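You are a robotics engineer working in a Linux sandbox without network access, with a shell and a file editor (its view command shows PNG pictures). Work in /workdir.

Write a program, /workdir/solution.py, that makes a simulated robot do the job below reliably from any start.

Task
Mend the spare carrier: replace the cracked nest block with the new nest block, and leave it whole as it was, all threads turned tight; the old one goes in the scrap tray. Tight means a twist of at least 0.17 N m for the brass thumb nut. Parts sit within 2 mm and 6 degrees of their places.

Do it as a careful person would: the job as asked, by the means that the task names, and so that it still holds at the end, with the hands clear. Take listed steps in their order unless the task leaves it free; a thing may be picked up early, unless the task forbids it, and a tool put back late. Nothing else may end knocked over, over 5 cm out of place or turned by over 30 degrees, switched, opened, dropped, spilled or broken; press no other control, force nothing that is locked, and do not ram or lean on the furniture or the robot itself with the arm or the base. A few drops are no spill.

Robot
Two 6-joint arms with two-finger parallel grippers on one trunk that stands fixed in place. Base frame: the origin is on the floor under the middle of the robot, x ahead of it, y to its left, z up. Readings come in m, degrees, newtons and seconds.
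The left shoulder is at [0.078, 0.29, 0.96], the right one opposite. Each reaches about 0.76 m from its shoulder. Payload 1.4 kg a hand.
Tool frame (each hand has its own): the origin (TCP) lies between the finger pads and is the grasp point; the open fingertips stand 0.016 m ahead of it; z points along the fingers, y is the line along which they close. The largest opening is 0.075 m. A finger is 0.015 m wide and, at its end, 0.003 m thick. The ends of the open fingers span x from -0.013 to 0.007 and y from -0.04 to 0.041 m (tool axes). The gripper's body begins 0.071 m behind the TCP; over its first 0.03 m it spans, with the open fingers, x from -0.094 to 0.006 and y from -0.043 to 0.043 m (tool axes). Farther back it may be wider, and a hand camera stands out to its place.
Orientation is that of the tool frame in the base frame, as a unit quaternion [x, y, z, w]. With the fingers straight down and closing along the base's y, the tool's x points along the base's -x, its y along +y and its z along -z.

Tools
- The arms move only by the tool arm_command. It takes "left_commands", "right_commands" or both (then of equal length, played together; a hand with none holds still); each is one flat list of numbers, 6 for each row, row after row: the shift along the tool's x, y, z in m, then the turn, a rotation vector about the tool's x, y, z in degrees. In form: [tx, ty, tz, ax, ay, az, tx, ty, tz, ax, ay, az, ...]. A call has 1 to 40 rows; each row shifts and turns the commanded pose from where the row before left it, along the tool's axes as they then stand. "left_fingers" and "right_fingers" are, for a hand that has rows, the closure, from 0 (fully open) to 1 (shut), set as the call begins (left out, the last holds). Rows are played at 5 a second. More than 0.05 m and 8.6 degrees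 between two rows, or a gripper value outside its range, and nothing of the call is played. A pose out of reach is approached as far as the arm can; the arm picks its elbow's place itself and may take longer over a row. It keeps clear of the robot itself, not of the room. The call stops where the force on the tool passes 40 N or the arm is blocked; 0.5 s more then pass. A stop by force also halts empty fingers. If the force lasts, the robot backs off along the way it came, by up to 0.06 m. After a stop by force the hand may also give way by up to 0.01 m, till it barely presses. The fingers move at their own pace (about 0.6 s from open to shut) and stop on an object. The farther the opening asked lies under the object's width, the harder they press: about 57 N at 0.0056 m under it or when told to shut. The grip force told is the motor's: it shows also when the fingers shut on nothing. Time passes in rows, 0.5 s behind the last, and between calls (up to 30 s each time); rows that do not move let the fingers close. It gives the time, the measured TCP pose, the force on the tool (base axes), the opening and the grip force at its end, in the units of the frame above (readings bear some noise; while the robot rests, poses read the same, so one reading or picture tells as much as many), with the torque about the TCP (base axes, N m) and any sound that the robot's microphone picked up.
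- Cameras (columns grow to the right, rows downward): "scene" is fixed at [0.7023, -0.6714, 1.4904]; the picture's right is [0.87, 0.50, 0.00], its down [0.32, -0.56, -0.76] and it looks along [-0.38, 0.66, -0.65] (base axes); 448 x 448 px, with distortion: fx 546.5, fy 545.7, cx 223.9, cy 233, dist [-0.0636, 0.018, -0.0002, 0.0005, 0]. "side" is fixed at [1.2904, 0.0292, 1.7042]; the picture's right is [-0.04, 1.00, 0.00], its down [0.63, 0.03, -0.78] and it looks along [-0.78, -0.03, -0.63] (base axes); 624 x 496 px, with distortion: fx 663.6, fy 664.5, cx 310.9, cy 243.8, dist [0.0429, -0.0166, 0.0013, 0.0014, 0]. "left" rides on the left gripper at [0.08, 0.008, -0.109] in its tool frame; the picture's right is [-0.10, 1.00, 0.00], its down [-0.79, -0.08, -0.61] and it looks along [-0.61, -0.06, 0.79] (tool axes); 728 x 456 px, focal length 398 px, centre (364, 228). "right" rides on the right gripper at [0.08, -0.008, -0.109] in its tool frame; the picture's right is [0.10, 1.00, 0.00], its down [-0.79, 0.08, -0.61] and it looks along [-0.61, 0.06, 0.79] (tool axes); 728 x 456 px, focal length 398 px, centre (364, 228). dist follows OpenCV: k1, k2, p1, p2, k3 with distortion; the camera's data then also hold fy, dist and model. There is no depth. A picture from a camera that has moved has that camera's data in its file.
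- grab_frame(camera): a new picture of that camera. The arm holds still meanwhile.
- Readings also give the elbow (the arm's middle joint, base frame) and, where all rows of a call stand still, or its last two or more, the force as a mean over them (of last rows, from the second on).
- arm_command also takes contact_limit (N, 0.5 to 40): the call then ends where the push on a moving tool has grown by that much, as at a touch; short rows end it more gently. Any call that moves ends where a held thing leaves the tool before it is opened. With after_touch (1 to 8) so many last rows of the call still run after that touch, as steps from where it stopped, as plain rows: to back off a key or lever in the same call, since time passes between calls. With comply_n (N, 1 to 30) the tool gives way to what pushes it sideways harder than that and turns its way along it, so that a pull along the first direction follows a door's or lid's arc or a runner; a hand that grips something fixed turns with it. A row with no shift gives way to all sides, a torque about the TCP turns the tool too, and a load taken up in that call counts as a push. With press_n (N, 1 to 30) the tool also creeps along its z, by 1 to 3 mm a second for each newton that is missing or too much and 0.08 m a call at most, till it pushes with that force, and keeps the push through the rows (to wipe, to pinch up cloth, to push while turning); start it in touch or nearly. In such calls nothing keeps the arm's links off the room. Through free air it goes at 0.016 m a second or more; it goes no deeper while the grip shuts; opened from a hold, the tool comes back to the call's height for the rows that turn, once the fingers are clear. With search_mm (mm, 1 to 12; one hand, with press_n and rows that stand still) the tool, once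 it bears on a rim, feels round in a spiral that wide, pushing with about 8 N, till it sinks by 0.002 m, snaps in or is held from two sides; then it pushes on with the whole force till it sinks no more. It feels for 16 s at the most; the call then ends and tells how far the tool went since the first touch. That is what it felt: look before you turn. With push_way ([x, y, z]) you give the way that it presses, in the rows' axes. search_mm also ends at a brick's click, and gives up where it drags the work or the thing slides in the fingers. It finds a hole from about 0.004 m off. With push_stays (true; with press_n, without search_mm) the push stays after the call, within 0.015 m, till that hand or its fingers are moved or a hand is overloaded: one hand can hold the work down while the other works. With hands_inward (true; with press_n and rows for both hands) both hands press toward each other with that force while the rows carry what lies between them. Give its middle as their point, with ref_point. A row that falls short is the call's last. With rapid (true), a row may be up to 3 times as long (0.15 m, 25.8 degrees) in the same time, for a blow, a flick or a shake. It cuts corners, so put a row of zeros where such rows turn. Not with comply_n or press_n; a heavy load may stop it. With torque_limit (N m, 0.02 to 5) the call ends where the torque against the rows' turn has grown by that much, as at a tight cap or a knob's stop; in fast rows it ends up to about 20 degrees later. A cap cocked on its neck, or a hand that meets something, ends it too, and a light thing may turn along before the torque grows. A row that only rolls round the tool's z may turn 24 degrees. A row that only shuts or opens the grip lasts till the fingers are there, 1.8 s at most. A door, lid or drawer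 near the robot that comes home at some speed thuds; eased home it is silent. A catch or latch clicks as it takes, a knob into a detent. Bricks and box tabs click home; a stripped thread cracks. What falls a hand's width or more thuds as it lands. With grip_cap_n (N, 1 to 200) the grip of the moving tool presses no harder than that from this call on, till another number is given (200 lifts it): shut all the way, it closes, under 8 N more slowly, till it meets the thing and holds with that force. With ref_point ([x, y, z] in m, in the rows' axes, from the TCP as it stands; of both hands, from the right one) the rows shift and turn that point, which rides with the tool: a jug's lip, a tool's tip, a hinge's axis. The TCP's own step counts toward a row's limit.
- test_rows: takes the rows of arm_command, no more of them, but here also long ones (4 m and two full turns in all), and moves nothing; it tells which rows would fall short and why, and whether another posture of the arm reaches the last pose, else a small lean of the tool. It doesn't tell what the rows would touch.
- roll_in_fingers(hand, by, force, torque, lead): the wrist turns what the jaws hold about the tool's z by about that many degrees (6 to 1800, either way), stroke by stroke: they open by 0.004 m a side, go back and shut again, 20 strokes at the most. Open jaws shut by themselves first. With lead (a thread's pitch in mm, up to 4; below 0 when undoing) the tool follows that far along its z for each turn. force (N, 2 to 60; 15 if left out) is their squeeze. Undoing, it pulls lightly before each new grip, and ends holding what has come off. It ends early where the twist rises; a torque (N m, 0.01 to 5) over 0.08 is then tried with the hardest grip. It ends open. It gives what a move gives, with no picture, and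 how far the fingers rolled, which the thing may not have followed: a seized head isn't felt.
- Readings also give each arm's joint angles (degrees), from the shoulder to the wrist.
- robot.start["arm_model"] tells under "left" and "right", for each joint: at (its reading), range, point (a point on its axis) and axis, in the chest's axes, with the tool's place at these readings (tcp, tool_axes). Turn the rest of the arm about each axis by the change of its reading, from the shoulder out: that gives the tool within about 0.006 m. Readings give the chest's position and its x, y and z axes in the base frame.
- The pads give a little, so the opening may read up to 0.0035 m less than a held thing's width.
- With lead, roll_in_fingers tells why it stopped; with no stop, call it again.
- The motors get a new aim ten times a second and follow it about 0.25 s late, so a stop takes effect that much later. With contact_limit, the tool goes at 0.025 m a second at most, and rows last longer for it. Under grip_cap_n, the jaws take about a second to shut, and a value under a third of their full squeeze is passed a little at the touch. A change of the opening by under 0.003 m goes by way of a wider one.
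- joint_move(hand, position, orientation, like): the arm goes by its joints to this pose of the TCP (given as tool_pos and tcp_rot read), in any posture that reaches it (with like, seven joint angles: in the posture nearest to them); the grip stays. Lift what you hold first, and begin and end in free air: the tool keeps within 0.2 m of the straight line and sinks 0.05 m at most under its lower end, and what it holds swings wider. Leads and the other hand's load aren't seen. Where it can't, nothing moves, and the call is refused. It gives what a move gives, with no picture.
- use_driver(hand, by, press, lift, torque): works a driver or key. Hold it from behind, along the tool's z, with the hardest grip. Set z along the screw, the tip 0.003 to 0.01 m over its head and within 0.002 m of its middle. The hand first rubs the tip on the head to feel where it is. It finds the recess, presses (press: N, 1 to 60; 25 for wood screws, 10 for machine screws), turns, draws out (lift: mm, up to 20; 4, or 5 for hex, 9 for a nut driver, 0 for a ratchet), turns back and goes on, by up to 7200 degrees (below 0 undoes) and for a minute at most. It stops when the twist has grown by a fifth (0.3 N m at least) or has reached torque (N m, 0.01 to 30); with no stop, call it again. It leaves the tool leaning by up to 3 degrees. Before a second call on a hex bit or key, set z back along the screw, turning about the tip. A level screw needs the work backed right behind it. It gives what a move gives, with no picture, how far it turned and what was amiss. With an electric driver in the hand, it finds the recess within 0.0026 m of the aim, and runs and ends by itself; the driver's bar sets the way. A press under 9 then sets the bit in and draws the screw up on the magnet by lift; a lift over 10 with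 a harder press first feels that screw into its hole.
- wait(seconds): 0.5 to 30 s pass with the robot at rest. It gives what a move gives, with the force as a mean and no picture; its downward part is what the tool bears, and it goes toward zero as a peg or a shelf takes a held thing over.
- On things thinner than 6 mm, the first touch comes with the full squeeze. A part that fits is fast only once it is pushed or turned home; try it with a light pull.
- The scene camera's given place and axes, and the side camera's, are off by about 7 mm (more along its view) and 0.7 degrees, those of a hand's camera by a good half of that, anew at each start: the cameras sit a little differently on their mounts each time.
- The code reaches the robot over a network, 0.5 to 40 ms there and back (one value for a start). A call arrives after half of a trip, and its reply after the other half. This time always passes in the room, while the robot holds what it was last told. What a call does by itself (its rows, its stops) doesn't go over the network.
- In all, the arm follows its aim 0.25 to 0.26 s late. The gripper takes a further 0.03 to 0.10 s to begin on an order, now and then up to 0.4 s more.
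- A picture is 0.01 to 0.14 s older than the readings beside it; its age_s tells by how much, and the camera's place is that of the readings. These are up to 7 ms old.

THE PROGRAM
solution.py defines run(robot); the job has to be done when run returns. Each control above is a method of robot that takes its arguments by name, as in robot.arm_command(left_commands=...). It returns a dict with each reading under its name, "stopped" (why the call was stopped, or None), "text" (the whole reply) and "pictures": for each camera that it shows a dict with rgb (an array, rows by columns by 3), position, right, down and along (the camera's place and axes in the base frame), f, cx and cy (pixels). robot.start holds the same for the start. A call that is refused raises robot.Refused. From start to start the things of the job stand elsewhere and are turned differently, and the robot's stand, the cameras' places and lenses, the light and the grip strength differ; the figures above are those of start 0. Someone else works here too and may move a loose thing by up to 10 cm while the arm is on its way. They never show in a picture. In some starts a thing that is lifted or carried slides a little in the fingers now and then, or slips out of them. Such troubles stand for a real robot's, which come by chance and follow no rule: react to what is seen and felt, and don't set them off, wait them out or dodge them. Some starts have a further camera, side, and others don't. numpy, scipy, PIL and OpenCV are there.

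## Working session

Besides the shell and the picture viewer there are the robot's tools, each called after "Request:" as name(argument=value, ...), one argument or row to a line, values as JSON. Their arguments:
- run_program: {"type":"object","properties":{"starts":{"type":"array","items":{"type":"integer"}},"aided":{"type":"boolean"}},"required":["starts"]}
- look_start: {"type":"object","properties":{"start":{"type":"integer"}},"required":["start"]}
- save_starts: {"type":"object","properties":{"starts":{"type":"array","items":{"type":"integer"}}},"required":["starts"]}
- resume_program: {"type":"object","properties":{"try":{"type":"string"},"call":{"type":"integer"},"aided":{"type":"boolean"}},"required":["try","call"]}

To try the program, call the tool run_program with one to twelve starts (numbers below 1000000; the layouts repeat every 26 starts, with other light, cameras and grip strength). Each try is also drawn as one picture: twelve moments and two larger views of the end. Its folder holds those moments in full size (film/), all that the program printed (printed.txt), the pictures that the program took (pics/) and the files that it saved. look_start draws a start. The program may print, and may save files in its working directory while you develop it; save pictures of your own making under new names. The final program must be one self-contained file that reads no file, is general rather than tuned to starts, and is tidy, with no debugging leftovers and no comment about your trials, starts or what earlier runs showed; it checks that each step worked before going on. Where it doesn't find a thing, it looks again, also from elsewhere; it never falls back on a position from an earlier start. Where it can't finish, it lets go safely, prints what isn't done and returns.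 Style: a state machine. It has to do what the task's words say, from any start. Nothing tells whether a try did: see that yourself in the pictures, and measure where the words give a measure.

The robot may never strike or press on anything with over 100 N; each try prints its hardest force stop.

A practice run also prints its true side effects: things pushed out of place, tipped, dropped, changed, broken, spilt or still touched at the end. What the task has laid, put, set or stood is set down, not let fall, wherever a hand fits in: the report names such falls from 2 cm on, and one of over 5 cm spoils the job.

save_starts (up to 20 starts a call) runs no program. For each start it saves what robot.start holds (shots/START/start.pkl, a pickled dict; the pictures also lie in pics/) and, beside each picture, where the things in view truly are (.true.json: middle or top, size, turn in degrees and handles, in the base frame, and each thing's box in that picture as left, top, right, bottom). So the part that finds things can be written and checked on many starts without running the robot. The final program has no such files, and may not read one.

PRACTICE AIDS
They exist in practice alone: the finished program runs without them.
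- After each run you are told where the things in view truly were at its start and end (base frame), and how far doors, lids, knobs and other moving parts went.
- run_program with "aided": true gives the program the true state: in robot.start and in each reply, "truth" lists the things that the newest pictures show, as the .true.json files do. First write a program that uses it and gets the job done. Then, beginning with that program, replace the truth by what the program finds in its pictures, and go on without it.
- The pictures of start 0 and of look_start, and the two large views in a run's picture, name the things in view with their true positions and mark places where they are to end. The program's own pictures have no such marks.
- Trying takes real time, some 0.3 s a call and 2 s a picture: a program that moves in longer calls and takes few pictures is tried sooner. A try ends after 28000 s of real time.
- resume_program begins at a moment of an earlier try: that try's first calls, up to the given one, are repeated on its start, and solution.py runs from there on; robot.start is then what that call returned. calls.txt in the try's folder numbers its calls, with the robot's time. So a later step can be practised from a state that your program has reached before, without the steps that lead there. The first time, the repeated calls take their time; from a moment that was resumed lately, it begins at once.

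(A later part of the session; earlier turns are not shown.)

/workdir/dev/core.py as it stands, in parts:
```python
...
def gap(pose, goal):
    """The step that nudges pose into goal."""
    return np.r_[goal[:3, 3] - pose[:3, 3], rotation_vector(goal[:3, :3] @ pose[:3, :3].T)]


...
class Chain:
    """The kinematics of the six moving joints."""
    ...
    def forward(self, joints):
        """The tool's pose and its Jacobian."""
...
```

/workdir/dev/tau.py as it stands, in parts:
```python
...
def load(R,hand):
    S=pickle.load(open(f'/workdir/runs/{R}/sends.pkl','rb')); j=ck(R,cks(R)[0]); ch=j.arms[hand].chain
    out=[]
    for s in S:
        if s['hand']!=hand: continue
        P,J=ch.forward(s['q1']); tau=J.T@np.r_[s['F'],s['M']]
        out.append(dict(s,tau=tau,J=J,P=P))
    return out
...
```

View /workdir/dev/m.png

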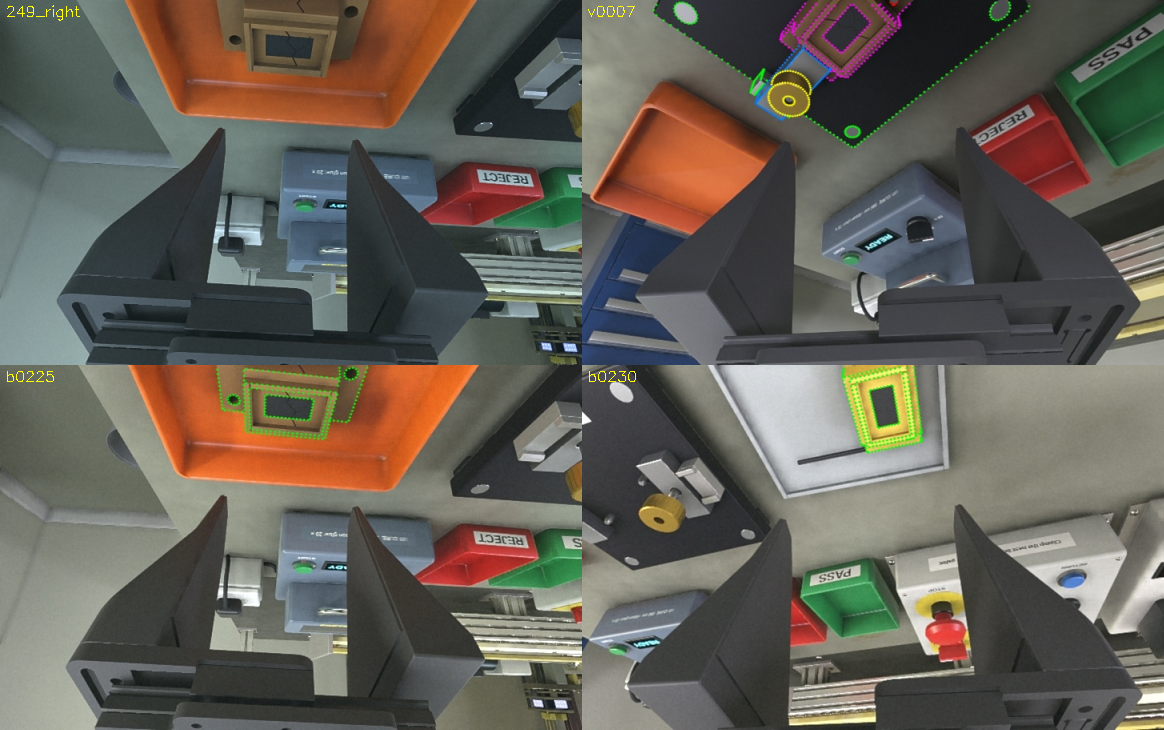

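```bash
cd /workdir; python3 - <<'EOF'
import cv2,numpy as np
for f,pts in (('runs/028_start105/pics/249_right.png',[(283,50),(432,35),(360,88),(360,12),(300,20),(250,60)]),('runs/028_start105/pics/298_right.png',[(330,15),(420,40),(400,55),(440,20)])):
    im=cv2.imread(f)[...,::-1]; h=cv2.cvtColor(cv2.GaussianBlur(im,(0,0),0.7).astype(np.float32)/255,cv2.COLOR_RGB2HSV)
    print([h[y,x].round(2).tolist() for x,y in pts])
EOF
sed -n 112,150p runs/028_start116/log.txt | cut -c1-170; echo;  sed -n 258,300p runs/028_start118/log.txt | cut -c1-170
```

```text
[[37.83000183105469, 0.4099999964237213, 0.4399999976158142], [35.560001373291016, 0.36000001430511475, 0.28999999165534973], [38.18000030517578, 0.3199999928474426, 0.4099999964237213], [31.5, 0.4300000071525574, 0.36000001430511475], [37.709999084472656, 0.36000001430511475, 0.3799999952316284], [19.829999923706055, 0.7300000190734863, 0.6200000047683716]]
[[36.91999816894531, 0.33000001311302185, 0.3100000023841858], [36.43000030517578, 0.3400000035762787, 0.3199999928474426], [39.18000030517578, 0.3700000047683716, 0.5299999713897705], [36.36000061035156, 0.3400000035762787, 0.3799999952316284]]
== swing_out end -1 brown call 183 clock 274 real 440
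   [186] see right C [418.8   6.9] 0.3 tip [ -2.2 -74.2  49.9] op 33.1 TRUE [0.415, 0.011, 0.828] -89.0 tilt 0
   [186] strap -1 [-0.1  9.4] TRUE 0 z 10 tilt 0
   [187] settle miss [ 0.4  0.8  0.5  0.4 -0.3 -0.1] F [-0.2  0.2  2.4]
   [188] see right C [418.6   6.7] 0.4 tip [ -0.5 -79.5  35.6] op 33.1 TRUE [0.415, 0.011, 0.828] -89.0 tilt 0
   [189] settle miss [ 1.1 -0.3  0.2 -0.1 -0.3 -0.2] F [ 0.3 -0.3  2.4]
   [190] see right C [418.3   7. ] 0.4 tip [ -0.4 -72.3  27.8] op 33.1 TRUE [0.415, 0.011, 0.828] -89.0 tilt 0
   [191] settle miss [ 0.6 -0.1  0.6 -0.3 -0.1  0.1] F [ 0.4 -0.4  2.7]
   [192] jaws 0 -> 19.0 tip [ -0.4 -68.9  21.8] F [ 0.9 -0.2  3.8]
   [193] see right C [418.2   7. ] 0.4 tip [  0.2 -67.8  22.6] op 19.0 TRUE [0.415, 0.011, 0.828] -89.0 tilt 0
   [193] took heel 38 15.8 12.6
   [195] see right C [418.2   7. ] 0.5 tip [ -0.7 -68.5  27.9] op 19.0 TRUE [0.415, 0.011, 0.828] -89.0 tilt 0
   [195] heldstrap -1 seen 15.2 expected 15.2 top 15.2 TRUE 0 z 15 tilt 1
   [197] see right C [417.8   7. ] 0.4 tip [ -5.1 -68.   27.8] op 19.0 TRUE [0.415, 0.011, 0.828] -89.0 tilt 0
   [199] see right C [416.9   6.7] 0.6 tip [-17.3 -52.   28.2] op 19.0 TRUE [0.414, 0.01, 0.828] -90.0 tilt 0
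   [200] settle miss [ 0.8  0.2  0.7  0.8 -1.1 -0.2] F [0.9 0.2 2.5]
   [204] settle miss [ 0.  -0.   2.5  0.  -0.1  0. ] F [-0.9 -0.1  1.9]
   [204] laid heel at 1.5 [-15.9 -52.3  14.1] [-0.9 -0.1  1.9]
!! swing_out: the carrier is not where it was last seen
== swing_out end -1 brown call 208 clock 304 real 499
   [211] see right C [403.2  -2.2] -1.1 tip [26.  20.4 95.7] op 74.9 TRUE [0.401, 0.0, 0.828] -91.0 tilt 0
   [214] see right C [403.4  -2. ] -1.3 tip [  2.3 -70.3  52.7] op 33.6 TRUE [0.401, 0.0, 0.828] -91.0 tilt 0
   [214] strap -1 [87.9 -0.6] TRUE 88 z 0 tilt 0
   [216] see right C [403.2  -2.3] -1.3 tip [-16.8 -51.2  51.8] op 33.6 TRUE [0.401, 0.0, 0.828] -91.0 tilt 0
   [216] strap -1 [87.5 -0.1] TRUE 88 z 0 tilt 0
== pick end -1 brown call 216 clock 315 real 514
   [217] tray_near [ 417.  -197.7  800. ] -0.2
   plan_pick ('right', 28, np.float64(-1.3224359338896234), True)
   [220] see right C [402.9  -2.2] -1.3 tip [ 1.3  1.1 56.4] op 57.6 TRUE [0.401, 0.0, 0.828] -91.0 tilt 0
   [221] settle miss [-0.1 -0.3  1.2 -0.2 -0.1  0.2] F [-0.8 -0.1  2.3]
   [222] see right C [403.1  -2.1] -1.3 tip [ 2.1 -0.2 35.4] op 57.6 TRUE [0.401, 0.0, 0.828] -91.0 tilt 0
   [223] settle miss [-1.6 -1.  -0.2 -0.3  0.3  0.3] F [0.  0.9 2.5]
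   [224] jaws 0 -> 43.2 tip [ 5.   0.2 18. ] F [-3.4 -2.8  2.3]
   [226] held rel [-0.9 -1.4 13.2 -0.6  1.   0.2] in hand [  12.4    0.1   28.7   -0.6 -151.     0.1] TRUE [0.401, -0.001, 0.848] -91.0 tilt 1
   [228] settle miss [-0.2 -0.2  0.2  0.3 -0.5 -0.3] F [-1.3 -2.  -3.7]
== scrap end -1 brown call 228 clock 328 real 536
   [230] held rel [  16.8 -196.    19.5   -0.     0.3    1.4] in hand [  12.2    0.1   28.8   -0.6 -150.9    0.2] TRUE [0.413, -0.195, 0.857] -90.0 tilt 0
   [230] tray_near [ 419.4 -203.4  800. ] 0.1
   [237] block_near brown [ 417.4 -206.   802.7] rel [  19.1 -203.5  -19.3   -0.4    0.4    1.1] TRUE [0.416, -0.202, 0.818] -90.0 tilt 0

   [338] roll -65 hold True Mz 0.060 F [ 1.1 -0.2  4.1]
   [340] settle miss [-0.2 -0.4 -1.1  0.2 -0.   0.8] F [-2.1 -0.4  1.5]
   [341] jaws 0 -> 22.4 tip [-0.  53.  31.1] F [-0.6  1.   2.1]
   [342] roll 14 hold True Mz 0.110 F [ 3.6 -1.2  5. ]
   [343] roll 2 hold True Mz 0.110 F [ 5.  -1.8  4.2]
   [344] roll -9 hold True Mz 0.180 F [-0.9  1.3  2.7]
   [345] roll -20 hold True Mz 0.180 F [2.4 0.4 4.1]
   [346] roll -31 hold True Mz 0.280 F [ 5.6 -1.   4.6]
   [347] roll -42 hold True Mz 0.390 F [ 0.2 -0.6  3.9]
   [348] roll -54 hold True Mz 0.360 F [-1.2  1.   2.7]
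   [351] see left C [421.7 106.2] 1.0 tip [-1.3 51.7 30.4] op 38.9 TRUE [0.412, 0.113, 0.828] -88.0 tilt 0
   [351] nut 1 seen 0.19 count -0.17 TRUE -0.07
== swing_in end -1 yellow call 352 clock 511 real 833
   [356] see right C [416.2 107.5] 0.7 tip [-23.6 -49.3  48.8] op 33.3 TRUE [0.412, 0.113, 0.828] -88.0 tilt 0
   [356] strap -1 [88.7  0.7] TRUE 89 z 0 tilt 0
   [357] settle miss [ 0.2 -0.7 -0.   0.1  0.2  0. ] F [0.7 0.2 3. ]
   [358] see right C [415.3 107.8] 0.9 tip [-27.6 -54.   24.1] op 33.3 TRUE [0.412, 0.113, 0.828] -88.0 tilt 0
   [361] settle miss [-0.4  0.2  0.5  0.3 -0.   0.3] F [-4.2 -5.3 -1.1]
   [362] see right C [415.5 107.8] 0.9 tip [-24.1 -53.2  15.2] op 33.3 TRUE [0.412, 0.113, 0.828] -88.0 tilt 0
   [365] jaws 0 -> 19.0 tip [-20.8 -51.    9.9] F [-4.2 -4.6  3. ]
!! swing_in: the carrier is not where it was last seen
   [367] jaws 23.0 -> 23.0 tip [-20.6 -49.9  10.2] F [-3.5 -3.9  2.6]
== swing_in end -1 yellow call 368 clock 532 real 867
   [371] see right C [414.2 109.4] 1.4 tip [-17.4 -21.2  93.9] op 75.0 TRUE [0.412, 0.113, 0.828] -88.0 tilt 0
   [374] see right C [413.9 109.2] 1.4 tip [-19.7 -52.4  52.4] op 33.0 TRUE [0.412, 0.113, 0.828] -88.0 tilt 0
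   [374] strap -1 [91.5  0.8] TRUE 91 z 0 tilt 0
   [375] settle miss [ 0.4 -1.2 -0.5 -0.  -0.3 -0.2] F [0.6 0.1 3. ]
   [376] see right C [413.4 109. ] 1.5 tip [-30.3 -50.1  25.7] op 33.0 TRUE [0.412, 0.113, 0.828] -88.0 tilt 0
   [377] settle miss [ 0.1 -0.4 -0.7 -0.   0.1  0.1] F [-0.8  1.   2.9]
   [378] see right C [413.2 108.9] 1.5 tip [-23.7 -51.2  16.8] op 33.0 TRUE [0.412, 0.113, 0.828] -88.0 tilt 0
   [381] jaws 0 -> 19.0 tip [-20.1 -49.4  11.8] F [-4.8 -4.2  2.7]
   [382] see right C [413.4 108.8] 1.6 tip [-20.7 -49.7  12.1] op 19.0 TRUE [0.412, 0.113, 0.828] -88.0 tilt 0
   [382] took heel 38 20.7 12.1
   [384] see right C [413.4 108.7] 1.5 tip [-22.1 -51.2  27.4] op 19.0 TRUE [0.412, 0.113, 0.828] -88.0 tilt 0
   [384] heldstrap -1 seen 15.1 expected 15.3 top 15.3 TRUE 94 z 15 tilt 1
   [386] see right C [413.4 108.5] 1.5 tip [-20.7 -61.   27.6] op 19.0 TRUE [0.412, 0.113, 0.828] -88.0 tilt 0
   [388] see right C [412.5 109.3] 1.7 tip [ -0.7 -74.5  27.5] op 19.0 TRUE [0.412, 0.113, 0.828] -88.0 tilt 0
   [389] settle miss [ 0.7  0.8  2.3  0.4  0.  -0.1] F [1.6 1.2 0.8]
   [390] settle miss [ 0.4  0.8  1.  -0.3 -0.6 -0.1] F [-1.2 -0.3  4.5]
   [390] laid heel at 9.0 [ -0.6 -73.5  21.2] [-1.2 -0.3  4.5]
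   [393] see right C [412.4 109.5] 1.6 tip [ -0.3 -74.2  51.6] op 33.0 TRUE [0.412, 0.113, 0.828] -88.0 tilt 0
   [393] strap -1 [2.6 9.5] TRUE 3 z 10 tilt 0
== tighten end -1 yellow call 393 clock 559 real 913
```

```bash
cd /workdir; cat > dev/sd.py <<'EOF'
import pickle,numpy as np,sys
np.set_printoptions(linewidth=200,suppress=True,precision=1)
run,a,b=sys.argv[1],int(sys.argv[2]),int(sys.argv[3])
for s in pickle.load(open(f'/workdir/runs/{run}/sends.pkl','rb')):
    if a<=s['n']<=b: print(s['n'],'%-28s'%'/'.join(s['who'][-3:]),'%2d'%s['rows'],'dq',np.degrees(s['q1']-s['q0']),'lead',np.degrees(s['l1']),'op %.0f'%s['op'],'Mz %.2f'%s['M'][2],'tip',s['tip'],'F',s['F'])
EOF
python3 dev/sd.py 028_start104 361 367; python3 dev/sd.py 028_start112 516 522; python3 dev/sd.py 028_start116 200 207; cd runs/028_start118; grep -n "^36[0-9] " calls.txt | tr '\n' ' '; python3 - <<'EOF'
import glob,json,os
fs=sorted(glob.glob('pics/*.png')); n=[int(l.split()[0]) for l in open('calls.txt') if 'grab_frame' in l]
fs=[f for f in fs if not os.path.basename(f).startswith('000')]
print(len(fs),len(n),[(a,os.path.basename(b)) for a,b in zip(n,fs) if 355<a<390])
EOF
```

```text
361 roll/move/follow              4 dq [  0.3   0.1  -0.2   0.4  -1.8 -10.7] lead [ 0.4 -1.9 -0.5 -1.2 -1.2 -0.8] op 23 Mz 0.10 tip [-1.3 53.7 29.5] F [ 1.9  0.1 -3.8]
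362 roll/move/follow              4 dq [  0.2  -0.1   0.1   0.4  -1.7 -10.8] lead [ 0.5 -1.7 -0.3 -1.  -1.3 -0.9] op 23 Mz 0.10 tip [-1.1 54.1 29.4] F [ 4.8 -1.6 -1.7]
363 roll/move/follow              4 dq [  0.2  -0.   -0.1   0.9  -1.7 -11.1] lead [ 0.5 -1.8 -0.8  0.2 -1.3 -0.7] op 23 Mz 0.07 tip [-0.8 54.4 29.7] F [-3.   2.5 -6.1]
364 roll/move/follow              4 dq [  0.2  -0.    0.1   1.   -1.4 -10.9] lead [ 0.5 -1.6 -1.2  0.6 -1.4 -0.8] op 23 Mz 0.11 tip [-0.6 54.5 29.4] F [-4.2  3.5 -6.6]
365 snug/g/jaws                   1 dq [ 0.   0.1  0.1 -0.1  0.2 -0. ] lead [ 0.1 -0.   0.  -0.   0.   0. ] op 39 Mz 0.00 tip [-0.4 55.3 28.4] F [-2.4  1.2 -1.2]
366 back_off/move/follow          4 dq [  0.4   0.7 -17.1  13.6  -0.2   0.3] lead [-0.2 -2.2 10.  -6.4  0.1 -0.3] op 39 Mz 0.02 tip [ 6.6 46.6 98.1] F [-8.6  6.2 -3.9]
367 park/travel/follow           14 dq [-73.1 -55.8  54.7  -0.8   4.4  32.7] lead [-1.5 -0.6  4.6 -4.9  0.5 -0.5] op 39 Mz -0.06 tip [-222.4  456.3  196.6] F [3.5 2.6 3.2]
516 roll/move/follow              4 dq [-0.1 -0.1  0.1 -1.4  1.6  9.9] lead [-0.7 -1.3  0.  -0.7  0.7  1.5] op 23 Mz 0.25 tip [ -0.8 -51.9  28.9] F [ 5.1  3.1 -0.9]
517 roll/move/follow              4 dq [-0.3  0.  -0.  -1.3  1.4 10.8] lead [-0.6 -1.5 -0.4 -0.2  1.   1.5] op 23 Mz 0.22 tip [  0.7 -50.1  29.2] F [ 2.4  2.1 -3.2]
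518 roll/move/follow              4 dq [-0.2  0.   0.1 -0.8  1.8  9.4] lead [-0.8 -1.6 -0.5  0.3  1.1  2.9] op 23 Mz 0.41 tip [  1.8 -49.2  29. ] F [ 1.7  2.5 -3.2]
519 roll/move/follow              4 dq [-0.3 -0.2  0.2  0.1  2.5 11.6] lead [-0.8 -1.3 -1.1  1.3  0.5  2. ] op 23 Mz 0.31 tip [  0.4 -51.   29.3] F [ 1.8  2.2 -5. ]
520 snug/g/jaws                   1 dq [ 0.   0.3 -0.3  0.2 -0.1 -0.1] lead [-0.  0. -0.  0. -0. -0.] op 39 Mz -0.01 tip [  0.5 -50.8  28.8] F [-1.4  0.3 -0.6]
521 back_off/move/follow          4 dq [-0.1 -1.9 -7.1  8.7 -0.1 -0.2] lead [ 0.1 -1.4  1.9 -1.9  0.1  0.2] op 39 Mz -0.08 tip [  4.3 -48.7  70.4] F [-0.8  0.4 -3.4]
522 park/travel/follow           13 dq [-76.1 -27.4   5.1  21.2  -2.7 -11.5] lead [-0.5 -1.7  4.7 -1.9 -0.7 -0.8] op 39 Mz -0.06 tip [-111.6 -433.5  189.3] F [ 2.  -1.3  2.4]
200 lay_heel/g/settle             1 dq [ 0.2  0.2  0.4 -0.6  0.8  0.8] lead [ 0.6  0.2  1.1 -1.4  1.1  0.9] op 19 Mz 0.10 tip [-16.9 -52.6  26.4] F [0.9 0.2 2.5]
201 lay_heel/move/follow          4 dq [ 0.   0.9  2.5 -4.1  0.1  0.1] lead [ 0.6  0.7  0.8 -1.2  1.1  0.8] op 19 Mz 0.09 tip [-17.2 -53.1  13.6] F [ 1.6 -0.6  2. ]
202 lay_heel/g/settle             1 dq [ 0.  0. -0.  0. -0.  0.] lead [ 0.3  0.4  0.3 -1.4  1.   0.3] op 19 Mz 0.06 tip [-17.1 -53.   13.7] F [ 0.2 -0.7  1. ]
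203 lay_heel/g/settle             1 dq [ 0.  0.  0. -0.  0.  0.] lead [ 0.2  0.5  0.3 -1.5  1.1  0.3] op 19 Mz 0.09 tip [-17.1 -53.   13.6] F [-0.7 -0.3  0.9]
204 lay_heel/g/settle             1 dq [ 0.  -0.   0.1 -0.5  0.1  0.1] lead [ 0.2  0.5  0.2 -1.3  1.2  0.2] op 19 Mz 0.02 tip [-15.9 -52.3  14.1] F [-0.9 -0.1  1.9]
205 swing/g/jaws                  1 dq [ 0.  -0.   0.  -0.3 -0.2 -0.3] lead [ 0.2  0.5  0.1 -1.   1.3  0.5] op 25 Mz 0.16 tip [-15.4 -51.3  14.3] F [-1.2 -1.2  0.9]
206 swing/move/follow             7 dq [ 0.  -1.2 -2.9  8.  -0.7  1.5] lead [-0.4 -4.4 -2.3  1.2  1.1 -1.9] op 25 Mz -0.20 tip [-25.4 -56.6  25.1] F [  1.9   3.2 -14.9]
360:360 523.0 s arm_command 361:361 523.8 s arm_command 362:362 523.8 s grab_frame 363:363 525.6 s arm_command 364:364 526.5 s arm_command 365:365 527.5 s arm_command 366:366 527.5 s grab_frame 367:367 530.3 s arm_command 368:368 532.2 s arm_command 369:369 533.8 s arm_command 110 110 [(356, '398_right.png'), (358, '400_right.png'), (362, '405_right.png'), (366, '409_right.png'), (371, '414_right.png'), (374, '417_right.png'), (376, '419_right.png'), (378, '421_right.png'), (382, '425_right.png'), (384, '427_right.png'), (386, '430_right.png'), (388, '432_right.png')]
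```

```bash
cd /workdir; cat > solution.py <<'EOF'
import sys; sys.path.append('/workdir/dev')
from devrun import *
def show(tag,r):
    print(tag,r['clock'],r['left_tool_pos'],r['left_joint angles'],r['left_contact_force'],r['left_opening'],[l for l in r['text'].split('\n') if ': [' not in l and '_opening' not in l and 'finger_force' not in l and 'clock' not in l])
def run(robot):
    show('start',robot.start)
    print(robot.test_rows(left_commands=[0]*6)['text'])
    show('open',robot.arm_command(left_commands=[0]*6,left_fingers=1-39/75,grip_cap_n=200))
    show('wait',robot.wait(seconds=1))
    show('zero',robot.arm_command(left_commands=[0]*6))
    show('up2',robot.arm_command(left_commands=[0,0,-0.002,0,0,0]+[0]*6))
    show('up10',robot.arm_command(left_commands=[0,0,-0.01,0,0,0]+[0]*6))
    show('up10',robot.arm_command(left_commands=[0,0,-0.01,0,0,0]+[0]*6))
    show('up10',robot.arm_command(left_commands=[0,0,-0.01,0,0,0]+[0]*6))
EOF
python3 dev/sd.py 028_start104 345 360 | cut -c1-200
```

```text
346 roll/move/follow              9 dq [ -2.2  -0.5   1.1  -9.5  16.4 141.2] lead [-0.6 -0.9  0.7  0.7  0.9  1.4] op 39 Mz -0.06 tip [ 0.4 51.3 30.9] F [ 5.8 -4.4  0.2]
347 roll/move/follow              4 dq [  0.   -0.2   0.6  -1.3  -1.3 -10.1] lead [ 0.3 -1.2  0.3 -0.6 -0.6 -0.7] op 39 Mz 0.07 tip [ 0.2 53.4 30.1] F [ 7.3 -4.9  0. ]
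348 roll/move/follow              4 dq [  0.5   0.1  -0.1  -1.2  -1.9 -11.1] lead [ 0.5 -1.1 -0.  -0.4 -0.4 -0.6] op 39 Mz 0.04 tip [ 0.6 50.3 30.3] F [ 6.7 -3.9  0.4]
349 roll/move/follow              4 dq [  0.2   0.   -0.   -0.1  -1.8 -10.8] lead [ 0.6 -1.2  0.2 -0.8 -0.5 -0.7] op 39 Mz 0.05 tip [-0.6 51.8 30.4] F [ 2.5 -0.9 -0.6]
350 roll/move/follow              4 dq [  0.4  -0.1   0.1  -0.5  -1.5 -10.7] lead [ 0.4 -1.4  0.4 -0.4 -0.8 -0.7] op 39 Mz 0.08 tip [ 0.2 51.1 30.6] F [ 8.6 -4.2  1.1]
351 roll/move/follow              4 dq [  0.2   0.   -0.    0.2  -2.  -11.1] lead [ 0.4 -1.3  0.4  0.6 -0.7 -0.5] op 39 Mz 0.06 tip [ 0.1 51.1 30.6] F [ 6.5 -3.7 -0.1]
352 roll/move/follow              4 dq [  0.3   0.1  -0.1   0.7  -1.7 -10.6] lead [ 0.4 -1.2  0.4  0.5 -0.9 -0.7] op 39 Mz 0.06 tip [-0.2 51.5 30.5] F [ 4.3 -3.1 -0.5]
353 roll/move/follow              4 dq [  0.3  -0.2   0.3   0.7  -1.7 -11. ] lead [ 0.4 -1.1  0.1  0.7 -0.8 -0.7] op 39 Mz 0.05 tip [-0.9 51.6 30.2] F [ 4.7 -2.4 -0.2]
354 roll/move/follow              4 dq [  0.   -0.    0.    0.9  -1.7 -10.9] lead [ 0.5 -0.1 -1.3  1.1 -0.7 -0.8] op 39 Mz 0.06 tip [ 0.3 51.7 30.1] F [-0.5  2.1 -2.2]
355 roll/move/follow              6 dq [-1.9  0.3 -0.7  0.6 13.7 86.3] lead [-0.5  1.   0.7  0.6  0.9  1.5] op 39 Mz -0.07 tip [-0.  51.9 30.7] F [ 0.6 -0.2  2.7]
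356 take_nut/g/jaws               1 dq [-0.  -0.2  0.9 -0.2  0.2  1.2] lead [-0.5  1.1 -0.2  0.8  0.7  0.4] op 23 Mz -0.08 tip [-2.  53.1 28.2] F [-2.5  0.9  1.7]
357 roll/move/follow              4 dq [  0.2   0.1  -0.2  -1.1  -1.6 -11.2] lead [ 0.4  1.2 -1.3 -0.6 -0.5 -0.6] op 23 Mz 0.11 tip [-1.8 52.7 28.2] F [-10.5   6.1  -2.2]
358 roll/move/follow              4 dq [  0.3   0.1  -0.2  -0.6  -1.6 -10.9] lead [ 0.5  0.7 -1.  -0.9 -0.6 -0.6] op 23 Mz 0.04 tip [-2.1 52.7 28.6] F [-4.6  3.1 -0.8]
359 roll/move/follow              4 dq [  0.3   0.1  -0.1  -0.4  -1.7 -11. ] lead [ 0.5 -0.4 -0.7 -1.2 -0.8 -0.6] op 23 Mz 0.11 tip [-1.9 53.1 28.7] F [-0.7  0.4 -1.9]
360 roll/move/follow              4 dq [  0.3  -0.1   0.1  -0.3  -1.6 -10.7] lead [ 0.4 -1.5 -0.4 -1.1 -1.1 -0.7] op 23 Mz 0.04 tip [-1.5 53.5 29.3] F [ 6.6 -3.3 -0.8]
```

Request:
resume_program(
  try="028_start104",
  call=364,
)

```text
start 104: the program ran to its end; ended at 527 s after 8 calls; force stops 0; side effects: none; picture: runs/029_start104/film.png
truly, at the start (base frame, m): new nest block middle [0.453, 0.225, 0.819], turned 176.0 degrees; strap clamp middle [0.468, 0.062, 0.838], turned -90.0 degrees; strap clamp middle [0.468, -0.042, 0.838], turned -90.0 degrees; brass thumb nut middle [0.468, 0.062, 0.851], turned -90.0 degrees; brass thumb nut middle [0.468, -0.042, 0.851], turned -90.0 degrees; cracked nest block middle [0.468, 0.01, 0.836], turned -90.0 degrees; scrap tray top [0.468, -0.2, 0.804], turned -90.0 degrees; spare part tray middle [0.458, 0.194, 0.804], turned -94.0 degrees; spare carrier middle [0.468, 0.01, 0.828], turned -90.0 degrees; scrap tray middle [0.468, -0.2, 0.816], turned -90.0 degrees; emergency stop button middle [0.66, 0.228, 0.881], slid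 to 0.0 (shut 0.0, open 0.007); feed button middle [0.644, 0.295, 0.855], slid to -0.0 (shut 0.0, open 0.003); return button middle [0.644, 0.348, 0.855], slid to -0.0 (shut 0.0, open 0.003); green pass box middle [0.68, 0.125, 0.817], turned -88.0 degrees; timer dial middle [0.644, -0.08, 0.859], turned to -60.0 degrees (shut -60.0, open 60.0)
truly, at the end (base frame, m): new nest block middle [0.466, 0.011, 0.836], turned -91.0 degrees; strap clamp middle [0.465, 0.063, 0.838], turned -89.0 degrees; strap clamp middle [0.466, -0.042, 0.828], turned -178.0 degrees; brass thumb nut middle [0.466, 0.062, 0.851], turned -73.0 degrees; brass thumb nut middle [0.466, -0.042, 0.856], turned 10.0 degrees; cracked nest block middle [0.464, -0.204, 0.818], turned -91.0 degrees; scrap tray top [0.468, -0.2, 0.804], turned -90.0 degrees; spare carrier middle [0.466, 0.01, 0.828], turned -90.0 degrees; spare part tray middle [0.458, 0.194, 0.804], turned -94.0 degrees; timer dial middle [0.644, -0.08, 0.859], turned to -60.0 degrees (shut -60.0, open 60.0); red reject box middle [0.684, 0.025, 0.817], turned -93.0 degrees; green pass box middle [0.68, 0.125, 0.817], turned -88.0 degrees; emergency stop button middle [0.66, 0.228, 0.881], slid to 0.0 (shut 0.0, open 0.007); scrap tray middle [0.468, -0.2, 0.816], turned -90.0 degrees; feed button middle [0.644, 0.295, 0.855], slid to -0.0 (shut 0.0, open 0.003); start button middle [0.642, -0.175, 0.853], slid to -0.0 (shut 0.0, open 0.003)
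truly, parts that move: emergency stop button slides from 0 (shut) to 7 (open) mm: 0 at the start, 0 to 0 on the way, 0 at the end; feed button slides from 0 (shut) to 3 (open) mm: -0 at the start, -0 to -0 on the way, -0 at the end; return button slides from 0 (shut) to 3 (open) mm: -0 at the start, -0 to -0 on the way, -0 at the end; timer dial turns from -60 (shut) to 60 (open) degrees: -60 at the start, -60 to -60 on the way, -60 at the end; store button slides from 0 (shut) to 3 (open) mm: -0 at the start, -0 to -0 on the way, -0 at the end; test button slides from 0 (shut) to 3 (open) mm: -0 at the start, -0 to -0 on the way, -0 at the end; trim dial turns from -90 (shut) to 90 (open) degrees: 0 at the start, 0 to 0 on the way, 0 at the end; start button slides from 0 (shut) to 3 (open) mm: -0 at the start, -0 to -0 on the way, -0 at the end
start 519.2 [0.4624, 0.0662, 0.8667] [31.6, 49.7, 0.0, 58.5, 65.7, 84.2, -40.1] [-5.1, 3.5, -7.3] 0.0232 []
every row is in reach
open 520.5 [0.4626, 0.0669, 0.8661] [31.5, 49.7, 0.0, 58.6, 65.6, 84.4, -40.1] [-1.3, 1.3, -1.0] 0.0392 ["left hand out of reach, approached as far as the arm can: row 1 (row 1: the arm can't take that pose from this posture; short by 0.0 m and 3.0 degrees)"]
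wait 522.1 [0.4626, 0.0668, 0.8662] [31.5, 49.7, 0.0, 58.6, 65.6, 84.4, -40.1] [-1.9, 1.9, -0.6] 0.0392 []
zero 522.8 [0.4626, 0.0668, 0.8662] [31.5, 49.7, 0.0, 58.6, 65.6, 84.4, -40.1] [-2.8, 1.9, -1.6] 0.0392 []
up2 523.7 [0.4687, 0.0592, 0.8946] [31.9, 50.1, 0.0, 51.4, 70.6, 84.4, -39.8] [-7.1, 5.3, -0.7] 0.0392 []
up10 524.6 [0.4658, 0.0614, 0.9013] [31.9, 50.2, 0.0, 49.7, 73.0, 84.4, -39.7] [-10.4, 6.5, -3.0] 0.0392 []
up10 525.6 [0.4653, 0.0621, 0.911] [31.9, 50.3, 0.0, 47.4, 75.3, 84.4, -39.8] [-8.9, 6.0, -2.1] 0.0392 []
up10 526.5 [0.4642, 0.063, 0.9196] [31.8, 50.3, 0.0, 45.3, 77.5, 84.4, -39.8] [-8.1, 5.3, -1.7] 0.0392 []
```

```bash
cd /workdir; cat > dev/scan.py <<'EOF'
import pickle,numpy as np,sys,glob
np.set_printoptions(linewidth=200,suppress=True,precision=1)
from scipy.spatial.transform import Rotation
sys.path.append('/workdir/dev')
from core import Chain,gap
st=pickle.load(open('/workdir/shots/9/start.pkl','rb')); ch={h:Chain(st,h) for h in ('left','right')}
rows=[]
for run in sys.argv[1:]:
    S=pickle.load(open(run+'/sends.pkl','rb'))
    for i,s in enumerate(S[1:-1],1):
        if s['who'][-1]=='jaws':
            prev=[p for p in S[:i] if p['hand']==s['hand']]
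            if not prev or s['op']<=prev[-1]['op']+2: continue
            c=ch[s['hand']]; g=gap(c.forward(s['q0'])[0],c.forward(s['q0']+s['l0'])[0])
            nx=S[i+1]
            rows.append((np.degrees(np.linalg.norm(g[3:])),np.linalg.norm(g[:3])*1e3,run[-12:],s['n'],s['who'][-3],np.degrees(np.abs(s['q1']-s['q0']).max()),np.abs(s['l1']).max()<0.004,np.linalg.norm(prev[-1]['F']),np.linalg.norm(s['F']),np.degrees(nx['l1'])))
print(len(rows))
print('largest turn gaps'); 
for r in sorted(rows,key=lambda r:-r[0])[:22]: print('%.1f deg %.0f mm %s %d %s moved %.1f reset %s F %.0f->%.0f'%r[:9],r[9])
print('largest shifts'); 
for r in sorted(rows,key=lambda r:-r[1])[:8]: print('%.1f deg %.0f mm %s %d %s moved %.1f reset %s F %.0f->%.0f'%r[:9],r[9])
print('largest next lead'); 
for r in sorted(rows,key=lambda r:-abs(r[9][2]))[:8]: print('%.1f deg %.0f mm %s %d %s moved %.1f reset %s F %.0f->%.0f'%r[:9],r[9])
EOF
python3 dev/scan.py runs/027_* runs/028_*
```

```text
964
largest turn gaps
4.1 deg 12 mm s/027_start2 445 run_nut moved 2.3 reset False F 11->11 [-0.5 -1.   0.3  0.6  0.7  1.3]
4.0 deg 10 mm s/027_start2 460 snug moved 2.3 reset False F 10->8 [ 0.  -1.4 -1.   0.6  0.8 -0.3]
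3.9 deg 13 mm s/027_start5 413 run_nut moved 0.5 reset True F 9->1 [-0.  -0.4  5.3 -3.6  0.  -0.2]
3.8 deg 9 mm /027_start22 522 snug moved 2.3 reset False F 11->10 [-0.1  0.8 -0.2  0.2  0.6 -0.3]
3.7 deg 6 mm /027_start22 397 snug moved 2.1 reset False F 5->5 [ 0.5 -1.4 -1.   0.8  0.7 -0. ]
3.5 deg 9 mm /027_start24 383 snug moved 2.3 reset False F 5->4 [-0.4 -1.6 -0.7  0.3 -0.4 -0.5]
3.5 deg 7 mm /027_start25 329 run_nut moved 2.6 reset False F 5->3 [-0.4  0.2  0.9  0.4  0.7  1.4]
3.4 deg 15 mm s/027_start5 571 snug moved 2.1 reset False F 6->3 [ 0.  -1.3 -0.8  0.6 -0.5  0. ]
3.2 deg 7 mm s/027_start9 484 snug moved 0.1 reset True F 7->1 [ 0.  -0.7 -2.9  2.2 -0.   0.1]
3.2 deg 16 mm /027_start24 411 swing moved 0.9 reset False F 4->1 [ 0.6 -1.5 -1.5  1.1  0.5  0.7]
3.2 deg 14 mm 028_start111 433 run_nut moved 1.0 reset False F 12->3 [-0.7 -0.5  0.7  0.6  0.5  1.2]
3.1 deg 12 mm s/027_start2 613 snug moved 2.0 reset False F 11->10 [-0.2 -1.5 -1.1  0.9  0.4 -0.5]
3.1 deg 14 mm 028_start112 520 snug moved 0.3 reset True F 6->2 [ 0.1 -1.4  1.9 -1.9  0.1  0.2]
3.0 deg 20 mm 028_start104 365 snug moved 0.2 reset True F 9->3 [-0.2 -2.2 10.  -6.4  0.1 -0.3]
3.0 deg 9 mm s/027_start9 361 snug moved 1.6 reset False F 4->0 [ 0.6 -1.4 -1.   0.7  0.7  0.1]
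2.9 deg 11 mm s/027_start5 168 run_nut moved 1.4 reset False F 8->6 [-0.5  0.8 -0.3  0.1  0.6  1.5]
2.9 deg 8 mm 028_start105 67 run_nut moved 1.0 reset False F 6->6 [ 0.3 -1.2 -0.9  0.6 -0.8 -0.3]
2.9 deg 15 mm 028_start115 498 snug moved 0.7 reset False F 4->3 [ 0.5  1.2  0.1  0.7 -0.6 -1.5]
2.9 deg 13 mm 028_start110 482 run_nut moved 1.2 reset False F 5->1 [-0.4 -0.5  0.5  0.6  0.5  1.5]
2.8 deg 14 mm s/027_start5 560 snug moved 0.6 reset False F 4->2 [ 0.4  1.1  0.3  1.  -0.8 -1.6]
2.8 deg 11 mm s/027_start5 58 run_nut moved 1.1 reset False F 13->14 [ 0.4  0.4  0.5 -0.  -0.9 -1.7]
2.8 deg 9 mm /027_start22 380 run_nut moved 1.2 reset False F 9->8 [-0.6 -0.1  0.7  0.6  0.6  1.6]
largest shifts
1.9 deg 23 mm /027_start22 247 view_from_above moved 0.1 reset False F 5->5 [-0.   0.6  1.2  0.4  0.3  0.9]
2.1 deg 20 mm 028_start110 225 view_from_above moved 0.1 reset False F 3->2 [-0.  -1.5  1.   0.4 -0.1  0.5]
3.0 deg 20 mm 028_start104 365 snug moved 0.2 reset True F 9->3 [-0.2 -2.2 10.  -6.4  0.1 -0.3]
1.5 deg 19 mm /027_start24 214 pick moved 0.6 reset False F 3->4 [-0.4  1.1 -1.   0.7 -0.4  0.6]
1.8 deg 19 mm 028_start110 220 set_down moved 0.1 reset False F 4->2 [ 0.4 -1.9  0.2  0.1  0.2  0. ]
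2.2 deg 18 mm 028_start116 209 view_from_above moved 1.0 reset False F 3->2 [-0.5  0.9 -0.2  0.5 -0.8 -0.6]
1.4 deg 18 mm 028_start118 184 pick moved 0.6 reset False F 4->3 [ 0.5  1.2 -0.9  0.8 -0.5  0.8]
1.6 deg 18 mm /027_start22 242 set_down moved 0.2 reset False F 6->4 [-0.5 -1.8 -0.4  0.7  0.3 -0.2]
largest next lead
3.0 deg 20 mm 028_start104 365 snug moved 0.2 reset True F 9->3 [-0.2 -2.2 10.  -6.4  0.1 -0.3]
3.9 deg 13 mm s/027_start5 413 run_nut moved 0.5 reset True F 9->1 [-0.  -0.4  5.3 -3.6  0.  -0.2]
3.2 deg 7 mm s/027_start9 484 snug moved 0.1 reset True F 7->1 [ 0.  -0.7 -2.9  2.2 -0.   0.1]
1.8 deg 8 mm /027_start24 444 run_nut moved 1.0 reset False F 13->11 [ 0.4  2.  -2.3  1.5  0.7  1.7]
1.5 deg 8 mm 028_start111 602 snug moved 0.4 reset False F 14->3 [-0.1 -0.7 -2.3  1.6  0.5  0.6]
1.3 deg 4 mm 028_start116 205 swing moved 0.3 reset False F 2->2 [-0.4 -4.4 -2.3  1.2  1.1 -1.9]
1.3 deg 15 mm 028_start105 195 pick moved 0.2 reset False F 5->4 [-0.7  1.2 -2.2  1.8 -0.9  0.4]
1.2 deg 7 mm 028_start104 153 run_nut moved 1.4 reset False F 12->14 [ 0.5  1.9 -2.2  1.7  0.7  1.9]
```

```bash
cd /workdir && ls && ls dev && wc -l dev/core.py dev/job.py && cat dev/build.py dev/runner.py dev/ed.py
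```

```text
dev
pics
runs
shots
solution.py
start0
X.pkl
__pycache__
ba.py
backlash.py
build.py
carr.py
core.py
core_v1.py
core_v2.py
core_v3.py
dbg.py
devrun.py
ed.py
err1.py
err2.py
exp.py
fing.py
fing2.py
fitE.py
geo1.py
geo2.py
grid.py
job.py
job_v1.py
job_v2.py
job_v3.py
kin.py
lagfit.py
lagfit2.py
lagshow.py
leads.py
lib.py
lst.py
m.png
mont.py
mountchk.py
nuts.py
off.py
plan_test.py
plotoff.py
poses6.pkl
poses6b.pkl
runner.py
scan.py
sd.py
sends.py
t.py
t2.py
t3.py
tau.py
trk.py
  726 dev/core.py
  918 dev/job.py
 1644 total
core=open('/workdir/dev/core.py').read(); job=open('/workdir/dev/job.py').read().replace('from core import *\n','',1)
doc='''"""Mends the spare carrier: swaps its cracked nest block for the new one and clamps that down.

A state machine loosens each thumb nut and swings its strap aside, sets the cracked block down in the
scrap tray, seats the new block on the pins, swings the straps back and tightens the nuts by felt twist.
The things are found by fitting their outlines to the pictures; the carrier, as the hand cameras see
it, also puts right the errors of the arms' readings.
"""
'''
open('/workdir/solution.py','w').write(doc+core.rstrip('\n')+'\n'+job)
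import sys; sys.path.append('/workdir/dev')
from devrun import *
def run(robot):
    go(robot,tries=4)
def sub(path,a,b):
    s=open(path).read(); assert s.count(a)==1,(a,s.count(a)); open(path,'w').write(s.replace(a,b))
c='/workdir/dev/core.py'; j='/workdir/dev/job.py'; d='/workdir/dev/devrun.py'
```

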